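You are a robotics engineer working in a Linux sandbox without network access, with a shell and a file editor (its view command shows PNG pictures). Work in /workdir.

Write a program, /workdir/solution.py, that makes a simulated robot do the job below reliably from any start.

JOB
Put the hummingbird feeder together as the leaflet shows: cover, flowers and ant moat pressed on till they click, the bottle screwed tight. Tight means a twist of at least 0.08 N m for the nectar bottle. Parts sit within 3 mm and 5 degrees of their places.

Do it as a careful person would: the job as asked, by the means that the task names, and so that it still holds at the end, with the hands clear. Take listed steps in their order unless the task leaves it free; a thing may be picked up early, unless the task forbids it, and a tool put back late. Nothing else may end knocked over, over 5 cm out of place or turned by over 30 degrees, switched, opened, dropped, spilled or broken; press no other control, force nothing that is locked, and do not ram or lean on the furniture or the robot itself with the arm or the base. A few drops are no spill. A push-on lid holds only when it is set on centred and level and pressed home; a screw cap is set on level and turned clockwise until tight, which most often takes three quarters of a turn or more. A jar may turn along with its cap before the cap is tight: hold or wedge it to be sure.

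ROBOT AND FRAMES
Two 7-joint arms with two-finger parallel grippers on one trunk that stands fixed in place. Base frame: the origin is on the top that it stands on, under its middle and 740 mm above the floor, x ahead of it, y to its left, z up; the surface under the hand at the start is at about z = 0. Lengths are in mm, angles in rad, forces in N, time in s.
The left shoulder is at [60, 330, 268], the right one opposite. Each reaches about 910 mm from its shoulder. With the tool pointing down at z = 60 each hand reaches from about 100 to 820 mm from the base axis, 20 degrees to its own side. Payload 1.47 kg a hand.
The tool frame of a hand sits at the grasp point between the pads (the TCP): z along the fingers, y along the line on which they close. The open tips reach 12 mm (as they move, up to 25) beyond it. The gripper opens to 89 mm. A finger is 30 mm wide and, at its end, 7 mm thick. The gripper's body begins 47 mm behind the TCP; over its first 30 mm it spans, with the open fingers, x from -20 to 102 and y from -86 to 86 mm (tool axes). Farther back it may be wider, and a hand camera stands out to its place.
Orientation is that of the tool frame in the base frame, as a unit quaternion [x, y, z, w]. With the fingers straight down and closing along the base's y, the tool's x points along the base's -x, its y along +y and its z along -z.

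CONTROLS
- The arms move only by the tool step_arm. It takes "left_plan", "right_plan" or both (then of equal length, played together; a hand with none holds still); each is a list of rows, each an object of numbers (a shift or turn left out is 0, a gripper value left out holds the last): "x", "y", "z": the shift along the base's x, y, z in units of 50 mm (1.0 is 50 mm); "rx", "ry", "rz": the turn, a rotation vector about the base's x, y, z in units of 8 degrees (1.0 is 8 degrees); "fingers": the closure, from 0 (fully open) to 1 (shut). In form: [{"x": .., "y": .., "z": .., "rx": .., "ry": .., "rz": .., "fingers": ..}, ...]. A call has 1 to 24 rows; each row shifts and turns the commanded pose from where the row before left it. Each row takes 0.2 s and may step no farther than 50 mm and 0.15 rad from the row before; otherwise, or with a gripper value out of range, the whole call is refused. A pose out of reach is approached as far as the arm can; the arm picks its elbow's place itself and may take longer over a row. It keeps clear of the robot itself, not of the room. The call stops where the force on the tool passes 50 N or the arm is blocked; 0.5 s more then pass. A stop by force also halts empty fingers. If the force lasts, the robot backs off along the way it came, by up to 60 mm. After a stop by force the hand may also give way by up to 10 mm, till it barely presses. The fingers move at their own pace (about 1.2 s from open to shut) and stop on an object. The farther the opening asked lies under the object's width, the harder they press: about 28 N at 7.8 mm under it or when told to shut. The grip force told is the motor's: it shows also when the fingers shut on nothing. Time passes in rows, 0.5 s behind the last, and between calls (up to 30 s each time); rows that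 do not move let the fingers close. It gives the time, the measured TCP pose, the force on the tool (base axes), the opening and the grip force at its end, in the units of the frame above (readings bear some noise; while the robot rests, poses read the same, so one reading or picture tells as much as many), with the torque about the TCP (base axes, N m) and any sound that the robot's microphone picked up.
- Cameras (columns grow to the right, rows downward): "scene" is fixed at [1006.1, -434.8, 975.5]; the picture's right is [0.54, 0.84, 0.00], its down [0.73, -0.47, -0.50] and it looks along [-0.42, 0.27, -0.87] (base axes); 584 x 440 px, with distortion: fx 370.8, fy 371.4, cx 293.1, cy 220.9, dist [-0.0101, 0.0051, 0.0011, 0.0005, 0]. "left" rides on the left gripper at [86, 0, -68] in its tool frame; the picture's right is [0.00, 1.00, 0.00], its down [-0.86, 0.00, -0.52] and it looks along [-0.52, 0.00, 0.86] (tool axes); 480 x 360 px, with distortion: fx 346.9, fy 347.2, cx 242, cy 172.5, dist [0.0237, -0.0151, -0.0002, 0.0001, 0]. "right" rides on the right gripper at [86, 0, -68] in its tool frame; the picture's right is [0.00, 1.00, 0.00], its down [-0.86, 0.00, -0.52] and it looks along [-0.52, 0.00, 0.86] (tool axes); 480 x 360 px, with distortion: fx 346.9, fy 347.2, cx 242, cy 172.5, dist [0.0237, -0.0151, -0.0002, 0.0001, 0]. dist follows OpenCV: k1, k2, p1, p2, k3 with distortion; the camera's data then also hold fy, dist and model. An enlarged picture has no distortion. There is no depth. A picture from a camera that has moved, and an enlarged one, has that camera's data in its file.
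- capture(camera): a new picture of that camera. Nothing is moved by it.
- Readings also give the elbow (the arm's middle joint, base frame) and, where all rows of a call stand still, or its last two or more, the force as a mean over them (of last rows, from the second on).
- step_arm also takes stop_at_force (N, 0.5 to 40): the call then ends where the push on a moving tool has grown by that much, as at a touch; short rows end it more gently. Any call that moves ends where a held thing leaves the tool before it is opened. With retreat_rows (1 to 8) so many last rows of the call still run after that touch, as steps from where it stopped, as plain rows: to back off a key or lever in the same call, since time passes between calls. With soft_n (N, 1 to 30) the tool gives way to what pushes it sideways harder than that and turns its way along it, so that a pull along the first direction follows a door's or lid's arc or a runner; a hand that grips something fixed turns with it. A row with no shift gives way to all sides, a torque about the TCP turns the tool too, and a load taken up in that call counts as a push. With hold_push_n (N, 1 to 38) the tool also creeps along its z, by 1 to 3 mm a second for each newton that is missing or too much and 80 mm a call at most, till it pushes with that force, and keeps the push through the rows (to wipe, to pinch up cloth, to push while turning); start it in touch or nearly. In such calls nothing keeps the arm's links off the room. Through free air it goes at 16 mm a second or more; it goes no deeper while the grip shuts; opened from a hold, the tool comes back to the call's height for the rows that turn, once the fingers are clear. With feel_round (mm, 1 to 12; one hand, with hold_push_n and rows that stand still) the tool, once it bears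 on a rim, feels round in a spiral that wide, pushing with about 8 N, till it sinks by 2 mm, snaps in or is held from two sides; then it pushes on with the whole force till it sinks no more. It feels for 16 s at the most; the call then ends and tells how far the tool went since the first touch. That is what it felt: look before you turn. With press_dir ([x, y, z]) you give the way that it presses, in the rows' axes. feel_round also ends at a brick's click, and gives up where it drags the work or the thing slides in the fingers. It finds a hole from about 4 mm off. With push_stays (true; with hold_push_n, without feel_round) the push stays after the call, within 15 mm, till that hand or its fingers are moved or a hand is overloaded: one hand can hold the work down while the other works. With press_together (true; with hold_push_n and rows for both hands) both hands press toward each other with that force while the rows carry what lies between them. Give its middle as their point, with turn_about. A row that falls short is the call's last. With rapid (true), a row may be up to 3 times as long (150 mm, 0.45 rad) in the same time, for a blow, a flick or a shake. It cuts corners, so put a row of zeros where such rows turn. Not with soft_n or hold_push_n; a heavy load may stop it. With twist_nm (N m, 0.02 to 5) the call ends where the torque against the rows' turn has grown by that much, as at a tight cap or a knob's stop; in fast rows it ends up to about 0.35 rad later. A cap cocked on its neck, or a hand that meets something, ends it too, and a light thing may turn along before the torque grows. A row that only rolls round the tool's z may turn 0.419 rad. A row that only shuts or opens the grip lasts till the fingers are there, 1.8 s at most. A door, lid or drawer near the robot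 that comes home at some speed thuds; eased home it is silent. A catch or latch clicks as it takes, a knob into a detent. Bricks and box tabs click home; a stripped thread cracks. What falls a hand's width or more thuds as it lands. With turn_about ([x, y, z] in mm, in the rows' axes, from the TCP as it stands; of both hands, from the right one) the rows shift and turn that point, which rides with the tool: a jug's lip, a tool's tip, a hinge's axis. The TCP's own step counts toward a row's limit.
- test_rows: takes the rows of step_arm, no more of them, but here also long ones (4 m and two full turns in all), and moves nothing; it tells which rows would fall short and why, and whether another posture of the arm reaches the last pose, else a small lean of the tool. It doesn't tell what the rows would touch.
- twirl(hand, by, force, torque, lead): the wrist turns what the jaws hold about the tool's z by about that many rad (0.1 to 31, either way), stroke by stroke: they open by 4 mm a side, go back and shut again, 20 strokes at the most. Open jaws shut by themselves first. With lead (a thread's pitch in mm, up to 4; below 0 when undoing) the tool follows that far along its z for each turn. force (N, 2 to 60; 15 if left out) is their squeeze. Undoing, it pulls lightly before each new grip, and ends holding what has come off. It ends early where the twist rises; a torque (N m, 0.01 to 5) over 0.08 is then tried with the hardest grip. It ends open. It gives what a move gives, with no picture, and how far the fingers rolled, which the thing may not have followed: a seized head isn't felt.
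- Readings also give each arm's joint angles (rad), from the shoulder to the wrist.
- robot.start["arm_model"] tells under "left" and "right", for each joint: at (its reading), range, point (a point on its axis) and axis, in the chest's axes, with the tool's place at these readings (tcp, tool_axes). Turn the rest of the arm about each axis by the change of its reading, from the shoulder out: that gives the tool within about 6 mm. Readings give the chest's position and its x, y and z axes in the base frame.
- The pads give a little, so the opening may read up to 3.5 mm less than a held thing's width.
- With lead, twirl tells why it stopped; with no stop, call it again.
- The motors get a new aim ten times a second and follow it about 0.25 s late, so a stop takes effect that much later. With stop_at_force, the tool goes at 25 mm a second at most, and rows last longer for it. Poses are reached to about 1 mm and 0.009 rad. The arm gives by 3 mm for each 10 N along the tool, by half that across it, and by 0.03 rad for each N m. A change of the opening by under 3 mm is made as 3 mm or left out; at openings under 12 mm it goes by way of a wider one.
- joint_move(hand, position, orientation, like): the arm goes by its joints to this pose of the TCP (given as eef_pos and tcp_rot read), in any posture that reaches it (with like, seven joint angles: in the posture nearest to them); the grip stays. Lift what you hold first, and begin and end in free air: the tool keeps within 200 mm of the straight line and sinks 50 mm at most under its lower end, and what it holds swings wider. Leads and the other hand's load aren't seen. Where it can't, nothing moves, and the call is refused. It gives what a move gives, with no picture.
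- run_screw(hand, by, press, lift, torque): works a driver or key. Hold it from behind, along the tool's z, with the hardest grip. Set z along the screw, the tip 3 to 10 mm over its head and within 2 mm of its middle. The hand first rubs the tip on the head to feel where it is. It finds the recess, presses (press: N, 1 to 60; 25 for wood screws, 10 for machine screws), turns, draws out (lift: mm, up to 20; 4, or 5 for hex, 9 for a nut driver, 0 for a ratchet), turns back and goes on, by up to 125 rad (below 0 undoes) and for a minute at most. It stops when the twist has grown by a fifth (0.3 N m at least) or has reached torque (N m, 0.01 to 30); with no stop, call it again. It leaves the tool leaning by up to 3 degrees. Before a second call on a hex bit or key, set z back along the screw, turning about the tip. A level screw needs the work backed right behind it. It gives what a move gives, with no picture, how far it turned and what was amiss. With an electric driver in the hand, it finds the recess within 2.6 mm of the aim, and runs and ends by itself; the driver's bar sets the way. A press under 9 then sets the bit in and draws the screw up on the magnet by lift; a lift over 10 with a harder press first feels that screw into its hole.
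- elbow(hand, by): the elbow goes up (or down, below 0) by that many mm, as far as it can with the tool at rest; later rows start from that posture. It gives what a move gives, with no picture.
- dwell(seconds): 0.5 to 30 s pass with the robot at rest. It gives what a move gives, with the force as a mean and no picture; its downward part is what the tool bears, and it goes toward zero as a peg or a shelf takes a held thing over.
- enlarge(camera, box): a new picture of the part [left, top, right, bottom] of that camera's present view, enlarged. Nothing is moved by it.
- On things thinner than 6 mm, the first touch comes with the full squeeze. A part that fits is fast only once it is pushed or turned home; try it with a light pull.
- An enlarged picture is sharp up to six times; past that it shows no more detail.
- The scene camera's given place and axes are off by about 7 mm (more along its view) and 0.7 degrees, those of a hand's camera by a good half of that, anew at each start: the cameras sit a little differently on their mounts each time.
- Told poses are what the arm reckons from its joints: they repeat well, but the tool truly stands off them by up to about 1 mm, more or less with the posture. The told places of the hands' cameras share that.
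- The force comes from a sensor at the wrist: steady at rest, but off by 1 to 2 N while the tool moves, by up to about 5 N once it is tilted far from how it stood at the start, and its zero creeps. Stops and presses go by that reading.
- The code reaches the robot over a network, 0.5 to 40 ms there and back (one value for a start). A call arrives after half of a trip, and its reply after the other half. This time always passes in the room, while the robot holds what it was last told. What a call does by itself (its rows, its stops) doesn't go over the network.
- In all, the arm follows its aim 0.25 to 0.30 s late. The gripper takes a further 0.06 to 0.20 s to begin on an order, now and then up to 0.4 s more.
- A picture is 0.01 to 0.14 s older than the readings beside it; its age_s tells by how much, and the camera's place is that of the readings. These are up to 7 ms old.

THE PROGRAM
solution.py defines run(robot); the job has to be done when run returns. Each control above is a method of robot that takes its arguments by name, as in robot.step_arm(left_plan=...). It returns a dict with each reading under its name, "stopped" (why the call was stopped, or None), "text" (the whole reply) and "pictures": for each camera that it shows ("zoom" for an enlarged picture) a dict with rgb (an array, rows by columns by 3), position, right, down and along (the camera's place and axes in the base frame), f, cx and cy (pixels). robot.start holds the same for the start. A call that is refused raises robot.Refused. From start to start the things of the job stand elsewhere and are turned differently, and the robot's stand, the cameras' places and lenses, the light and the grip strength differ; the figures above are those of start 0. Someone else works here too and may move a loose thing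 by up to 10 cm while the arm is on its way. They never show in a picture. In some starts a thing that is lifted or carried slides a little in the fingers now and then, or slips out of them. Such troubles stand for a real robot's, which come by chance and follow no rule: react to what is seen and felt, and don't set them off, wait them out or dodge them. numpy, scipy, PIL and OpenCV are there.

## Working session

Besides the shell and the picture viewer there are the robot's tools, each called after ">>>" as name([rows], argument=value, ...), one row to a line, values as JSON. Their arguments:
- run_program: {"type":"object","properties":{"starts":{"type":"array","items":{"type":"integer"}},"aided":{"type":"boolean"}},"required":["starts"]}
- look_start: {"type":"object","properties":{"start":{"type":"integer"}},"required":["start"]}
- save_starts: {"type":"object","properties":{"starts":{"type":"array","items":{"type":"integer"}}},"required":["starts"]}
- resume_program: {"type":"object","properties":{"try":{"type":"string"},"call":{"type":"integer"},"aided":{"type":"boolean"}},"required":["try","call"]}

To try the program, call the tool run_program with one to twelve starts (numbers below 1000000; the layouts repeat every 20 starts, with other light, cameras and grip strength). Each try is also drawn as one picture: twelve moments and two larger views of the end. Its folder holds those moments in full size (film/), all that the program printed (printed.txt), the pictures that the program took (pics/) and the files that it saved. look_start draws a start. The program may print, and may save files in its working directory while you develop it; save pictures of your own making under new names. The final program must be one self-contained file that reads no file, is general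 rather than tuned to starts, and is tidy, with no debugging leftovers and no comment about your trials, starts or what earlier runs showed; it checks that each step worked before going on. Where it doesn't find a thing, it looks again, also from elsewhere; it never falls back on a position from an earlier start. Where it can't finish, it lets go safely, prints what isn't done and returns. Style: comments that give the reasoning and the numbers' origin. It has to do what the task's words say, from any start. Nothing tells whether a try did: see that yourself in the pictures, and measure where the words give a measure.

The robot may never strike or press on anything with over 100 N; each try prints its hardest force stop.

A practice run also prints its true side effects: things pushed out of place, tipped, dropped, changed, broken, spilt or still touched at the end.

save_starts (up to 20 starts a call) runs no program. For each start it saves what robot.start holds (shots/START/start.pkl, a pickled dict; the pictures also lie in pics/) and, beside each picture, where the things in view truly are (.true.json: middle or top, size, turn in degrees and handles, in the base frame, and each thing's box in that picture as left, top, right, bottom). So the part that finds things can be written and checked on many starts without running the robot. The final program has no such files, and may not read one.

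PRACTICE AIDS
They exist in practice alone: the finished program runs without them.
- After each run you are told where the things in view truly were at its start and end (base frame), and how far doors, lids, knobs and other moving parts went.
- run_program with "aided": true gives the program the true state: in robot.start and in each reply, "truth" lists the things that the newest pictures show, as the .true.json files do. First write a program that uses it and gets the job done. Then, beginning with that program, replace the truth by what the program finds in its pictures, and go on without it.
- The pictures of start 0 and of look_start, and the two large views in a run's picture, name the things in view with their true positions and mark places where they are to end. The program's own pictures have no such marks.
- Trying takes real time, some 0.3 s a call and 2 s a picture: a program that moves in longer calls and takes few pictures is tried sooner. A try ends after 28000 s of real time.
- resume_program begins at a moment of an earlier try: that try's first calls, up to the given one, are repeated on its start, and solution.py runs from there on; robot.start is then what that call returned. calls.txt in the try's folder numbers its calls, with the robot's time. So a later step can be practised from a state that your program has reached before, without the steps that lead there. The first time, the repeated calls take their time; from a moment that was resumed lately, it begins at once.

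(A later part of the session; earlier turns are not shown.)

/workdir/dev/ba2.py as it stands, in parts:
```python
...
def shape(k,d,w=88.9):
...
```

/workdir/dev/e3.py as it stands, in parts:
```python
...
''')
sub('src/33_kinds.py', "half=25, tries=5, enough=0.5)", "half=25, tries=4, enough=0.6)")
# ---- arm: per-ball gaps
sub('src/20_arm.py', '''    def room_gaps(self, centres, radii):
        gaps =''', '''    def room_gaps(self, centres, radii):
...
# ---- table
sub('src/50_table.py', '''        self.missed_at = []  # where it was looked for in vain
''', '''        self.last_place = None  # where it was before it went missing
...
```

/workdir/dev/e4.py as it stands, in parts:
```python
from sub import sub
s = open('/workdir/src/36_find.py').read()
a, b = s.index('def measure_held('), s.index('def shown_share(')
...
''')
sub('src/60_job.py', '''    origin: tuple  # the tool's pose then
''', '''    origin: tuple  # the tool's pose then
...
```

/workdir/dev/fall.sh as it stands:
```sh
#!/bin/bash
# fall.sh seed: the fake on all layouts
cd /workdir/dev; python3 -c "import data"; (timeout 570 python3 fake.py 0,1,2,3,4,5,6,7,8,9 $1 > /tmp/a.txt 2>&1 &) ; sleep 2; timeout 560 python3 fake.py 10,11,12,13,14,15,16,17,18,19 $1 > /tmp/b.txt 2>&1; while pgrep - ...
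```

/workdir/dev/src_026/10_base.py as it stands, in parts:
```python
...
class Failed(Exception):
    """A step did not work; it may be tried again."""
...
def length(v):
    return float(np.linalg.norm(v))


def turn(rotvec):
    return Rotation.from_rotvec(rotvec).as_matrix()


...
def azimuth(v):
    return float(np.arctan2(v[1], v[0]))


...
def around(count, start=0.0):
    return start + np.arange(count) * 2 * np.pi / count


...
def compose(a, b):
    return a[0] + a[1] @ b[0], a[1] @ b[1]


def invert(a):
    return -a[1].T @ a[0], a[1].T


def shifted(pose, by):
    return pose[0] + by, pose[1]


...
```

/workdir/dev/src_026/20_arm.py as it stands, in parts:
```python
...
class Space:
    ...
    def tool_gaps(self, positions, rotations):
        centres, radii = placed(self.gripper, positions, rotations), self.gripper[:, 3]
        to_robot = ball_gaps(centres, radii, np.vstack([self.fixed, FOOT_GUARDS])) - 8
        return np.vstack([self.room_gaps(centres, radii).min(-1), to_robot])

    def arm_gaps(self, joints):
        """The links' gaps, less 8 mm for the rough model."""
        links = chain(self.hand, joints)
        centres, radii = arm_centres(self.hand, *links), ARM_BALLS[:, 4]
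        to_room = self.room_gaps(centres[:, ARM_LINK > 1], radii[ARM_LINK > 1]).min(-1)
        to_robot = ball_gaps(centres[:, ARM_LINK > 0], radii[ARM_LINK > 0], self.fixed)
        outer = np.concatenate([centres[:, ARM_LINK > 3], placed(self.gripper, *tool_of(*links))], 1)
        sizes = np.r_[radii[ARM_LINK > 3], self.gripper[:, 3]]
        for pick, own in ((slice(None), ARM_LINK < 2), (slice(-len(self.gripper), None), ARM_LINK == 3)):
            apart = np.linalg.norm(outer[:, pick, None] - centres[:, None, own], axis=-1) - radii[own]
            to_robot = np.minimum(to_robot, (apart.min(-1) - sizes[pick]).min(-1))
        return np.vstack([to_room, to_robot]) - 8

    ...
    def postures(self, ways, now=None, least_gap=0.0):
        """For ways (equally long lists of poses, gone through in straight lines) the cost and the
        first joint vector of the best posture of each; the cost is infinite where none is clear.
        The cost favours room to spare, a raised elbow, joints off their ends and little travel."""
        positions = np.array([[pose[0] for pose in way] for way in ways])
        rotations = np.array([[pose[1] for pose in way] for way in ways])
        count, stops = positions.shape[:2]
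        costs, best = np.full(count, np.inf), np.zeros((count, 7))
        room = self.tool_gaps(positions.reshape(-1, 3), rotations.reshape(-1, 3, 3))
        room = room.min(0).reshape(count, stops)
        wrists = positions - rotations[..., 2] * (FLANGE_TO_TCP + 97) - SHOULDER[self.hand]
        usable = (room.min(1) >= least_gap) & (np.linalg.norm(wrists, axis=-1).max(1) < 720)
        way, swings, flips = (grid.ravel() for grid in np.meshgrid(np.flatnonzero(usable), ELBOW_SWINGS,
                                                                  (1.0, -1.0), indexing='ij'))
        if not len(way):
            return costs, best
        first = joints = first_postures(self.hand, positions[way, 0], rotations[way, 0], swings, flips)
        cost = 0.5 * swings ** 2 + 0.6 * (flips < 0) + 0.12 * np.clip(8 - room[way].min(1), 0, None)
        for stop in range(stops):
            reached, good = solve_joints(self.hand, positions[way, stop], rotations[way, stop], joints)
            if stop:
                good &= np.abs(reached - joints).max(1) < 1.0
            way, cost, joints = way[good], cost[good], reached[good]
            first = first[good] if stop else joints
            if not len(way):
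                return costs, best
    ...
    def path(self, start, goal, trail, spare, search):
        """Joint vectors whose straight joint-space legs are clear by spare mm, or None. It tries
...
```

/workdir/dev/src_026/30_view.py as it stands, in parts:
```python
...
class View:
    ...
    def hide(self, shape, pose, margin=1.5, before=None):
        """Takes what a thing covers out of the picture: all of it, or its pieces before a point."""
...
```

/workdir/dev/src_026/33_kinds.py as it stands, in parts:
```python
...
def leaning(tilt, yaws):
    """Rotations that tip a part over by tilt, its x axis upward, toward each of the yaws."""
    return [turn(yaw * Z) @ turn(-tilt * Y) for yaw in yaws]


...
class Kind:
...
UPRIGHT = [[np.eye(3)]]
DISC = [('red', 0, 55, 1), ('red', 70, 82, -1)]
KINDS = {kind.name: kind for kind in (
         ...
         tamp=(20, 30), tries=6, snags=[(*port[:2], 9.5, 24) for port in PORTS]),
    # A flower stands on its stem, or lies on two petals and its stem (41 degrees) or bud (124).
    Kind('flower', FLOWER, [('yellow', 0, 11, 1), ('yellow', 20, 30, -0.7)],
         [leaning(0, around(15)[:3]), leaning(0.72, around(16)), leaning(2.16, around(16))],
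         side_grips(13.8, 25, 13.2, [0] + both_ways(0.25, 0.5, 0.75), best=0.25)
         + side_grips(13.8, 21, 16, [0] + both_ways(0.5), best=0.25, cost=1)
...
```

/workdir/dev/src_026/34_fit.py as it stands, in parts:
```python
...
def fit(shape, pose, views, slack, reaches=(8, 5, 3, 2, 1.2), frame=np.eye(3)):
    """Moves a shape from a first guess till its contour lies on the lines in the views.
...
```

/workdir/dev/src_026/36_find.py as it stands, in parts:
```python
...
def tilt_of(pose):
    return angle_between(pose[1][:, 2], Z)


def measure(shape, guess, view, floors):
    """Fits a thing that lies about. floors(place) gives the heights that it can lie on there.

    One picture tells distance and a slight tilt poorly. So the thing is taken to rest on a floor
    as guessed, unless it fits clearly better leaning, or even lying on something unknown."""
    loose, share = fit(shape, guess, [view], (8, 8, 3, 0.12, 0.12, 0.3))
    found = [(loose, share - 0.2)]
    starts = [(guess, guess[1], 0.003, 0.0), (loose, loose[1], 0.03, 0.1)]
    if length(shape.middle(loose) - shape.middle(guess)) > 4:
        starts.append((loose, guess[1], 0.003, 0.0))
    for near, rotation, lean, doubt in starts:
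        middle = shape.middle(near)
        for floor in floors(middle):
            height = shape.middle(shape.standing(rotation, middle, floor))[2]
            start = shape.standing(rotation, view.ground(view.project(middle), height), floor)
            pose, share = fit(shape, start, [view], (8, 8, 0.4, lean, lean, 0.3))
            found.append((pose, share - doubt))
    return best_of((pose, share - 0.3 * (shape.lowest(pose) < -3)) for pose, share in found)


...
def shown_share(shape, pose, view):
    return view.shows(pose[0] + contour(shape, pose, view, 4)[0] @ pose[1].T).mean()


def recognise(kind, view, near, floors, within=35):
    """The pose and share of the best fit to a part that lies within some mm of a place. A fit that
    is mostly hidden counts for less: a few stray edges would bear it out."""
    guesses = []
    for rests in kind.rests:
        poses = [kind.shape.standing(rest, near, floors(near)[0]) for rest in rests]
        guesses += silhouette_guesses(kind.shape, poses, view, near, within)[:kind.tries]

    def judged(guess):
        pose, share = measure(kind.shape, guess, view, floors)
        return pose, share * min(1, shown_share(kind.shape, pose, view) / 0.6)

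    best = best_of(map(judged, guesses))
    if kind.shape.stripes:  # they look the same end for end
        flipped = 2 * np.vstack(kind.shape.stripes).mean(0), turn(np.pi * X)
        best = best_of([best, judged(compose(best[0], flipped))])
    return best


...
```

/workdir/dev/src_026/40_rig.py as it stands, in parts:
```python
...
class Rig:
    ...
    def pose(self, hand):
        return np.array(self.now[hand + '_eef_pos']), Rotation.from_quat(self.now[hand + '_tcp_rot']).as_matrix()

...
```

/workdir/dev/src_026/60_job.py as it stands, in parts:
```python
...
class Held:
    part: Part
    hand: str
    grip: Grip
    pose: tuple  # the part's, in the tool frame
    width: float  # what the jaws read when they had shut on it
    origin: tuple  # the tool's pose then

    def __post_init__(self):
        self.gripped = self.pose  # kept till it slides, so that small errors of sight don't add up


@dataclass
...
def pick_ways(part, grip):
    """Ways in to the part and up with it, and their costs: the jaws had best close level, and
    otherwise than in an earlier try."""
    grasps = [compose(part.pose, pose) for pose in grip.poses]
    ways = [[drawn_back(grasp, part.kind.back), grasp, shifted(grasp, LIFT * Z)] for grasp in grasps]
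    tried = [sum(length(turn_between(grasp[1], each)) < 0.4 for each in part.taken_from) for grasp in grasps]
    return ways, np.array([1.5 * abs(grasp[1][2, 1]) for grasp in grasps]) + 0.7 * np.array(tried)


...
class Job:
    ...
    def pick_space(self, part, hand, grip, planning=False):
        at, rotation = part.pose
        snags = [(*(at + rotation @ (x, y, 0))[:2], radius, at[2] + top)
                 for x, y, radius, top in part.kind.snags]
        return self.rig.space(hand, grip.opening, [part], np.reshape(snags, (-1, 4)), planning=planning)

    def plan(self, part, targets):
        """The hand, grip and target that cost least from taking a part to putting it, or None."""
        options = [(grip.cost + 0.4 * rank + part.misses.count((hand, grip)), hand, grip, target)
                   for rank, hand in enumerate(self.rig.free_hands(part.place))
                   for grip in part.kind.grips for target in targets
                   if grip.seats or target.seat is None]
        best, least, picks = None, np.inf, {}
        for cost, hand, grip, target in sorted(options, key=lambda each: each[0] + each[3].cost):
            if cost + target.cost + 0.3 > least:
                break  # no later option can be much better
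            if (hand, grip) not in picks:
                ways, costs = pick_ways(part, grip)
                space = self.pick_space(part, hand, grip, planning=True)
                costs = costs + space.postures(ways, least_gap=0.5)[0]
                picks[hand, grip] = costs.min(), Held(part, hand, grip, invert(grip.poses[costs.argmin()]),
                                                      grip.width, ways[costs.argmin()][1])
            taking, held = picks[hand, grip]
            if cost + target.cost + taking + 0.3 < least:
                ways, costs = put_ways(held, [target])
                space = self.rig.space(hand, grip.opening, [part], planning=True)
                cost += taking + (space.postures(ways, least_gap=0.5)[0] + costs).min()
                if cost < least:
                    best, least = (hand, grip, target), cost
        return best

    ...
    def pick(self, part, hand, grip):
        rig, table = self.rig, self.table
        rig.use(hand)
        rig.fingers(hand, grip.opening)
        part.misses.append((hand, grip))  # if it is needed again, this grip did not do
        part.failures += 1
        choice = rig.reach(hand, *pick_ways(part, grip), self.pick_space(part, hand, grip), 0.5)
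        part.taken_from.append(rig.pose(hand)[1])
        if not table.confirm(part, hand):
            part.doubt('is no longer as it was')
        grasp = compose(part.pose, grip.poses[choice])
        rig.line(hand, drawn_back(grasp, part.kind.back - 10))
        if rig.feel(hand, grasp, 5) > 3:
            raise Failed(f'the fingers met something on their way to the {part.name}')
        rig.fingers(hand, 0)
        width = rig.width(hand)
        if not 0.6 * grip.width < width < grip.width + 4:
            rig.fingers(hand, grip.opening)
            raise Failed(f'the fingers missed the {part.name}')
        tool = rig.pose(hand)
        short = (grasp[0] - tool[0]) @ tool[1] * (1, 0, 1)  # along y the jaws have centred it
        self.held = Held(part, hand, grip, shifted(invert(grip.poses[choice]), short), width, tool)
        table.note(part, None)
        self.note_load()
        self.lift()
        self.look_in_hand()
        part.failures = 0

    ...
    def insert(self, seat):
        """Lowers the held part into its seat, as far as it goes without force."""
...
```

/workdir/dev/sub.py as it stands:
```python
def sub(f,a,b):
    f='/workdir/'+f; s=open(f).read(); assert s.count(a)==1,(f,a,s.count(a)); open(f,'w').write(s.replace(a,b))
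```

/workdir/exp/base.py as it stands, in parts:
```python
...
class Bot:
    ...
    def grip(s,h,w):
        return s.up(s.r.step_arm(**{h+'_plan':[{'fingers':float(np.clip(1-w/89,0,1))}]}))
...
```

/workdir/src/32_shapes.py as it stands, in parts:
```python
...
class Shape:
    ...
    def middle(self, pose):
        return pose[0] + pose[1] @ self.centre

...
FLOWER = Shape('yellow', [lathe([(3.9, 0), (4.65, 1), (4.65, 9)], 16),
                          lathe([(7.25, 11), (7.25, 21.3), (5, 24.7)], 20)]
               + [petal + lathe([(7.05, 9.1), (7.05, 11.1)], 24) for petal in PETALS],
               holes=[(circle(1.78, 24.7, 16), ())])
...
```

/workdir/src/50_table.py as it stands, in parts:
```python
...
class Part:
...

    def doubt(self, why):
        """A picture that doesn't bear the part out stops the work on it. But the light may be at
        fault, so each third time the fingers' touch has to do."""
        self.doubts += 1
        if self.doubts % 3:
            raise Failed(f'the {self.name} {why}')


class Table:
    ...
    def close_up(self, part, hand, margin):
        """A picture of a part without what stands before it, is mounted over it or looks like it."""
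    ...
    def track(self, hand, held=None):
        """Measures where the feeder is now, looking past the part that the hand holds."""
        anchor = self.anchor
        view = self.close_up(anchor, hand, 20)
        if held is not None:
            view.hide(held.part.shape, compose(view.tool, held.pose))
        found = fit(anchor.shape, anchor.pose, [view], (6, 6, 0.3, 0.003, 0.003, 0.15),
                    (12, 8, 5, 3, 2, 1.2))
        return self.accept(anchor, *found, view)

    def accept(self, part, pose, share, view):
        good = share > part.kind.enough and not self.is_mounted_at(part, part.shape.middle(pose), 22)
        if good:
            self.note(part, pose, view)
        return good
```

View /workdir/v/a.png

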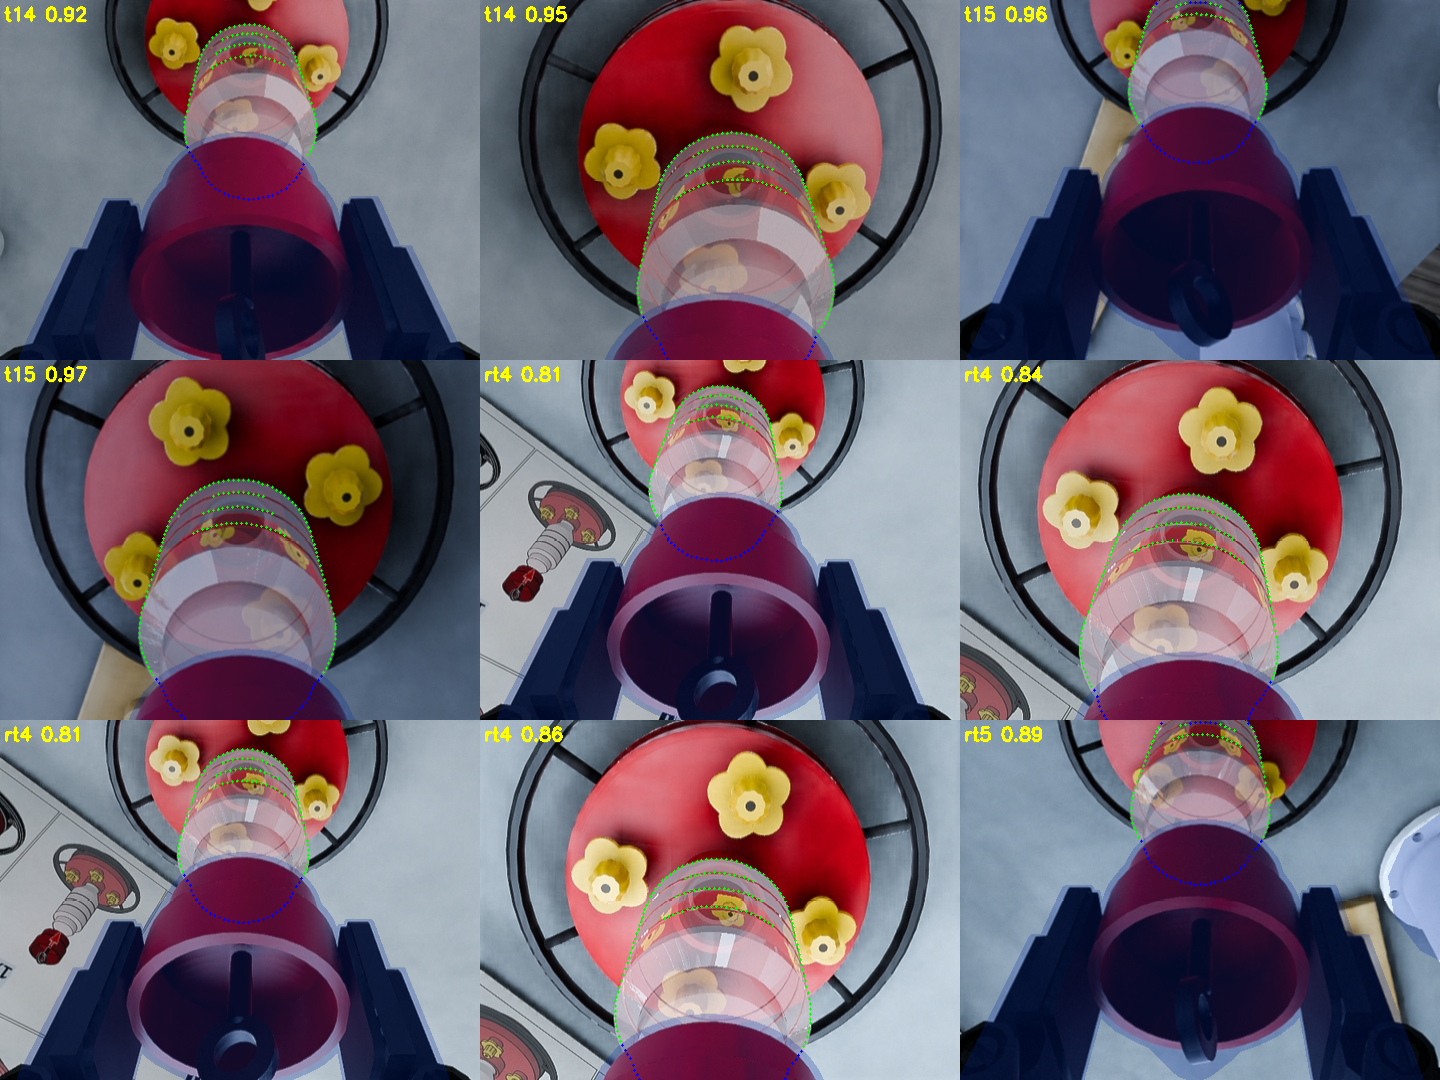

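```bash
cd /workdir && cat > /tmp/e.py <<'E'
import sys; sys.path.insert(0,'dev')
from sub import sub
sub('src/20_arm.py','''    def arm_gaps(self, joints):''','''    def way_gaps(self, positions, rotations, least):
        """The tool's smallest gap on each way: at its stops, then between them, till it is under least."""
        count, stops = positions.shape[:2]
        gaps = np.full(count, np.inf)
        for share, stop in product((0, 0.5, 0.25, 0.75), range(stops)):
            open_ = gaps >= least
            if open_.any() and (stop or not share):
                at = (1 - share) * positions[open_, stop] + share * positions[open_, stop - 1]
                gaps[open_] = np.minimum(gaps[open_], self.tool_gaps(at, rotations[open_, stop]).min(0))
        return gaps

    def arm_gaps(self, joints):''')
sub('src/20_arm.py','''        room = self.tool_gaps(positions.reshape(-1, 3), rotations.reshape(-1, 3, 3))
        room = room.min(0).reshape(count, stops)
''','''        room = self.way_gaps(positions, rotations, least_gap)
''')
sub('src/20_arm.py','(room.min(1) >= least_gap)','(room >= least_gap)')
sub('src/20_arm.py','8 - room[way].min(1), 0','8 - room[way], 0')
sub('src/33_kinds.py','''    # A flower stands on its stem, or lies on two petals and its stem (41 degrees) or bud (124).
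    Kind('flower', FLOWER, [('yellow', 0, 11, 1), ('yellow', 20, 30, -0.7)],
         [leaning(0, around(15)[:3]), leaning(0.72, around(16)), leaning(2.16, around(16))],
''','''    Kind('flower', FLOWER, [('yellow', 0, 11, 1), ('yellow', 20, 30, -0.7)], FLOWER_RESTS,
''')
sub('src/33_kinds.py','''DISC = [''','''# A flower stands on either end, or lies on its petals and its stem (41 degrees) or bud (124).
FLOWER_RESTS = [[rotation @ turn(roll * Z) for rotation in leaning(tilt, around(yaws)) for roll in around(15)[:3]]
                for tilt, yaws in ((0, 1), (0.72, 16), (2.16, 16), (np.pi, 1))]
DISC = [''')
sub('src/36_find.py','''            pose, share = fit(shape, start, [view], (8, 8, 0.4, lean, lean, 0.3))
''','''            pose, share = fit(shape, start, [view], (8, 8, 0.4, 0.3 if lying(start) else lean, lean, 0.3),
                              frame=turn(azimuth(rotation[:, 2]) * Z))
''')
sub('src/36_find.py','''def measure(shape,''','''def lying(pose):
    """Whether a part is on its side, where it can have rolled to any angle."""
    return abs(pose[1][2, 2]) < 0.95


def measure(shape,''')
sub('src/50_table.py','''    def doubt(self, why):''','''    def grasps(self, grip):
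        """The tool's poses for a grip. Being round, a lying part counts as rolled to x upward."""
        at, rotation = self.pose
        if lying(self.pose):
            rotation = leaning(tilt_of(self.pose), [azimuth(-rotation[:, 2])])[0]
        return [compose((at, rotation), pose) for pose in grip.poses]

    def doubt(self, why):''')
sub('src/60_job.py','''    grasps = [compose(part.pose, pose) for pose in grip.poses]
''','''    grasps = part.grasps(grip)
''')
sub('src/60_job.py','''                picks[hand, grip] = costs.min(), Held(part, hand, grip, invert(grip.poses[costs.argmin()]),
                                                      grip.width, ways[costs.argmin()][1])
''','''                grasp = ways[costs.argmin()][1]
                picks[hand, grip] = costs.min(), Held(part, hand, grip, grip.width, grasp)
''')
sub('src/60_job.py','''    pose: tuple  # the part's, in the tool frame
    width: float  # what the jaws read when they had shut on it
    origin: tuple  # the tool's pose then

    def __post_init__(self):
        self.gripped = self.pose  # kept till it slides, so that small errors of sight don't add up
''','''    width: float  # what the jaws read when they had shut on it
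    origin: tuple  # the tool's pose then

    def __post_init__(self):
        self.pose = compose(invert(self.origin), self.part.pose)  # the part's, in the tool frame
        self.gripped = self.pose  # kept till it slides, so that small errors of sight don't add up
''')
sub('src/60_job.py','''        grasp = compose(part.pose, grip.poses[choice])
''','''        way = pick_ways(part, grip)[0][choice]
        if np.isinf(self.pick_space(part, hand, grip).postures([way], least_gap=-2)[0][0]):
            raise Failed(f'the {part.name} has shifted out of this grip\\'s reach')
        grasp = way[1]
''')
sub('src/60_job.py','''        tool = rig.pose(hand)
        short = (grasp[0] - tool[0]) @ tool[1] * (1, 0, 1)  # along y the jaws have centred it
        self.held = Held(part, hand, grip, shifted(invert(grip.poses[choice]), short), width, tool)
''','''        # Along the tool's y the jaws have centred the part, whatever the arm missed by.
        missed = (rig.pose(hand)[0] - grasp[0]) @ grasp[1] * (1, 0, 1)
        self.held = Held(part, hand, grip, width, shifted(grasp, grasp[1] @ missed))
''')
sub('src/50_table.py','''        """Measures where the feeder is now, looking past the part that the hand holds."""
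        anchor = self.anchor
        view = self.close_up(anchor, hand, 20)
        if held is not None:
            view.hide(held.part.shape, compose(view.tool, held.pose))
        found = fit(anchor.shape, anchor.pose, [view], (6, 6, 0.3, 0.003, 0.003, 0.15),
                    (12, 8, 5, 3, 2, 1.2))
        return self.accept(anchor, *found, view)
''','''        """Measures where the feeder is now, looking past the part that the hand holds. For the moat
        the bottle tells it better still, as that is half as far from the camera."""
        def follow(part, reaches):
            view = self.close_up(part, hand, 20)
            if held is not None:
                view.hide(held.part.shape, compose(view.tool, held.pose))
            slack = 6, 6, 0.3, 0.003, 0.003, 0.15
            return self.accept(part, *fit(part.shape, part.pose, [view], slack, reaches), view)

        found = follow(self.anchor, (12, 8, 5, 3, 2, 1.2))
        if found and (self.moat in self.mounted or held and held.part is self.moat):
            follow(self.bottle, (5, 3, 2, 1.2))
        return found
''')
E
python3 /tmp/e.py; ./build.sh exp/dev.py; grep -n "compose(t\[1\],g)" dev/fake.py | cut -c1-60; ls runs/016_start*/calib.pkl | wc -l; cat dev/mk1.py | head -20
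```

```text
64:                        t=min(s.things,key=lambda t:min([
65:                        d,G=min([(length(compose(t[1],g)[
8
"""collects the logged close-ups of runs with proper calibration into one pickle of cases"""
from vw import *
import sys,re
def calib(V,hand):
    ids=[i for i,d in V.items() if 'calibrate' in d['where'] and d['hand']==hand]; best=(None,0)
    for a,b in list(zip(ids[::2],ids[1::2]))[:3]:
        vs=[view(V[a],S.NO_CORRECTION),view(V[b],S.NO_CORRECTION)]
        for v in vs: v.robot_mask[:]=0
        tool=vs[0].tool; sh=S.fingers_shape(vs[0].width)
        seen,share=S.best_of([S.fit(sh,S.shifted(tool,vs[0].axes@(x,0,z)),vs,(4,4,4,.005,.005,.005),(7,5,3,2,1,.6),tool[1]) for x in (0,-5,5) for z in (0,-7,7)])
        if share>best[1]: best=S.compose(S.invert(vs[0].told),S.compose(tool,S.compose(S.invert(seen),vs[0].told))),share
    return best[0]
for run in sys.argv[1:]:
    V,F=load(run); C={h:calib(V,h) for h in S.HANDS}
    pickle.dump(C,open(f'/workdir/runs/{run}/calib.pkl','wb'))
```

```bash
cd /workdir/dev && python3 mk1.py 026_start0 026_start12 026_start15 026_start4 026_start17 026_start1 && timeout 550 python3 h1.py identify,confirm flower $(cd ../runs; ls -d 016_start*/calib.pkl | cut -d/ -f1) 026_start0 026_start15 026_start4 026_start17 026_start1
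```

```text
016_start0 40 confirm flower [ -60.84 -280.81    1.35] tilt 0/124 share 0.00
016_start1 39 confirm flower [ 4.34  3.78 -0.74] tilt 180/0 share 0.41
016_start1 58 confirm flower [ 4.39  3.23 -0.69] tilt 180/0 share 0.39
016_start3 56 confirm flower [-0.03  0.24 -0.67] tilt 0/0 share 0.72
016_start7 132 identify flower [-46.02  -0.29   1.36] tilt 0/124 share 1.00
016_start7 133 confirm flower [-46.98  -0.44   1.31] tilt 0/124 share 0.99
026_start15 38 identify flower [ 28.77 -59.42   1.24] tilt 0/124 share 0.98
flower 179 bad 7 rms [0.73 0.58 0.64] share [0.9  0.98 1.  ] cpu 0.84
```

View /workdir/v/a.png

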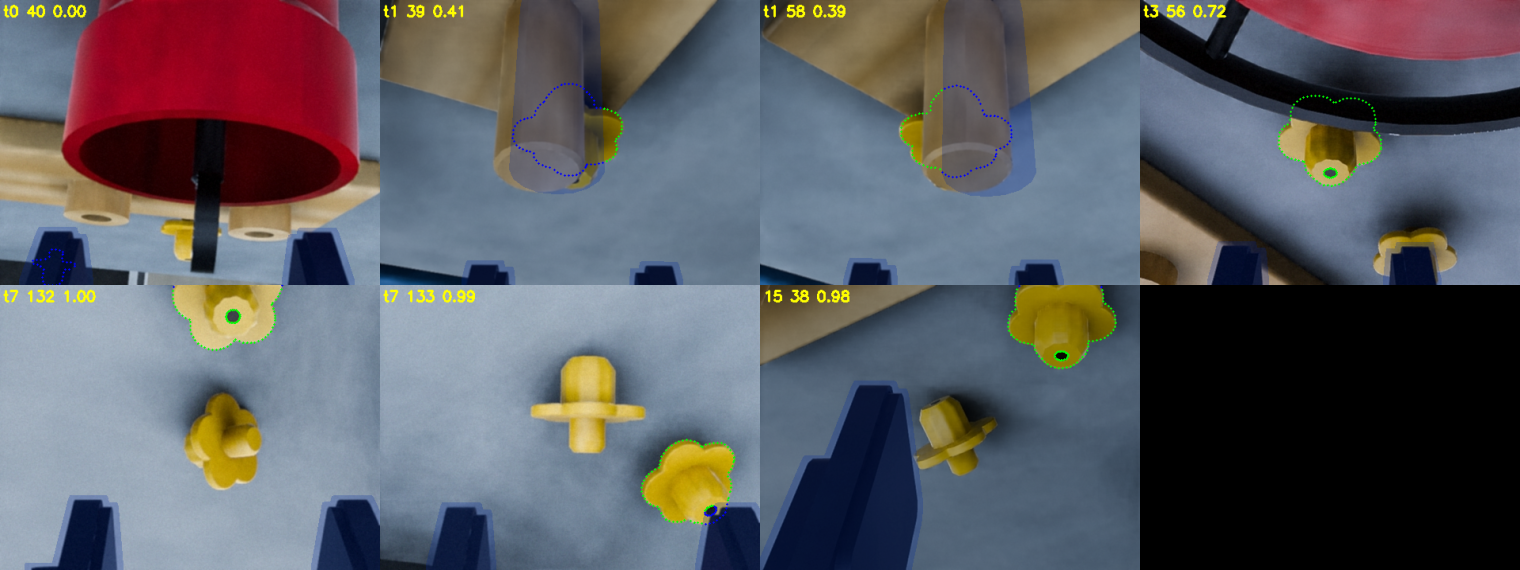

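```bash
cd /workdir && cat > /tmp/e.py <<'E'
import sys; sys.path.insert(0,'dev')
from sub import sub
sub('src/36_find.py','''    is mostly hidden counts for less: a few stray edges would bear it out."""''','''    is mostly hidden counts for less, as a few stray edges would bear it out. So does one that is
    farther off, which may be a neighbour."""''')
sub('src/36_find.py','''        return pose, share * min(1, shown_share(kind.shape, pose, view) / 0.6)
''','''        off = length((kind.shape.middle(pose) - near)[:2])
        return pose, share * min(1, shown_share(kind.shape, pose, view) / 0.6) - max(off - 10, 0) / 500
''')
E
python3 /tmp/e.py; ./build.sh exp/dev.py; dev/fall.sh 1
```

```text
0 t=422 cpu=24 site=[460. -60.] bas~r0/0.0 rin>r0 cov>r40 flo>l14 flo>l14 floX flo~l124/NoneR flo~r124/None flo~r88/0.9 flo~r88/0.9 flo>r29 flo>r14 botX bot~l112/None bot>l46 moa>l0 OK
1 t=315 cpu=7 site=[ 450. -144.] rin>r0 cov>r57 flo>r14 flo>r14 flo>r29 flo>r14 bot>l60 moa>l0 OK
2 t=305 cpu=5 site=[235. -60.] bas~r0/0.0 rin>r0 cov>l0 flo>l14 flo>l14 flo>l14 flo>l14 bot>l60 moa>l0 OK
3 t=347 cpu=21 site=[ 340. -180.] bas~r0/0.0 rin>r0 cov>r23 flo>r14 flo>l14 flo>l14 flo>l29 botX bot~l90/None bot>l60 moa>l0 OK
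4 t=321 cpu=7 site=[370. 180.] bas~r0/0.0 rin>r0 cov>r0 flo>r29 flo>l14 flo>l14 flo>l14 botX bot~l90/None bot>l60 moa>l0 OK
5 t=323 cpu=7 site=[205. 150.] bas~r0/0.0 rin>r0 cov>r23 flo>l29 flo>l14 flo>l14 flo>l14 botX bot~l69/None bot>l46 moa>l0 OK
6 t=297 cpu=7 site=[340. 240.] bas~l0/0.0 rin>l0 cov>l23 flo>l29 flo>l14 flo>l14 flo>l14 bot>l60 moa>l0 OK
7 t=304 cpu=7 site=[253. 237.] rin>r0 cov>r0 flo>l14 flo>l14 flo>l29 flo>l29 botX bot~l90/None bot>l60 moa>l0 OK
8 t=303 cpu=6 site=[476. -63.] rin>l0 cov>l0 floX flo~l88/0.9 flo>l14 flo>l29 flo>l14 flo>l14 bot>l46 moa>l23 OK
9 t=305 cpu=6 site=[340. 165.] bas~r0/0.0 rin>r0 cov>l0 flo>l29 flo>l14 flo>l14 flo>l14 bot>l46 moa>l0 OK
10 t=305 cpu=6 site=[413. 233.] rin>l0 cov>l0 flo>l14 flo>l14 flo>l14 flo>l14 botX bot~l90/None bot>r46 moa>l0 OK
11 t=293 cpu=8 site=[422. 135.] rin>r0 cov>r0 flo>r14 flo>r14 flo>r14 flo>l14 bot>l46 moa>r0 OK
12 t=349 cpu=10 site=[ 325. -225.] (moat made up) bas~r0/0.0 rin>r0 cov>r0 floX flo~l14/0R flo>l14 flo~l14/0R flo>l14 flo>l14 flo>l14 bot>l60 moa>l0 OK
13 t=379 cpu=8 site=[325. 225.] bas~l0/0.0 rin>l0 cov>l0 flo>l14 flo>l14 floX flo~l98/NoneR flo>l14 flo~r88/0.9 flo>r14 botX bot~l90/None bot>l60 moa>r23 OK
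14 t=317 cpu=7 site=[295. 195.] bas~r0/0.0 rin>r0 cov>r0 flo>l14 flo>l14 flo>l14 flo>l14 botX bot~l69/None bot>l46 moa>l0 OK
15 t=365 cpu=10 site=[235.  30.] bas~r0/0.0 rin>r0 cov>r40 flo>r14 floX flo~l98/NoneR flo>l14 flo>l14 flo~l88/0.9 flo>l14 botX bot~l69/None bot>l46 moa>l0 OK
16 t=322 cpu=14 site=[370. -15.] bas~r0/0.0 rin>r0 cov>r57 flo>l14 flo>l14 flo>l14 flo>l14 botX bot~r112/None bot>r46 moa>r0 OK
17 t=303 cpu=7 site=[340. 165.] bas~r0/0.0 rin>r0 cov>r0 flo>l14 flo>l43 flo>l14 flo>l29 bot>l60 moa>l0 OK
18 t=328 cpu=8 site=[500. -70.] rin>r0 cov>r57 flo>r14 flo>r14 flo>r14 flo>l14 botX bot~r90/None bot>r60 moa>r0 OK
19 t=332 cpu=7 site=[325. 195.] bas~r0/0.0 rin>r0 cov>r0 flo>l14 flo>l14 flo>l14 flo>l14 botX bot~l90/None bot>l60 moa>l0 OK
```

```bash
cd /workdir && cp -r src dev/src_027
```

```text
(no output)
```

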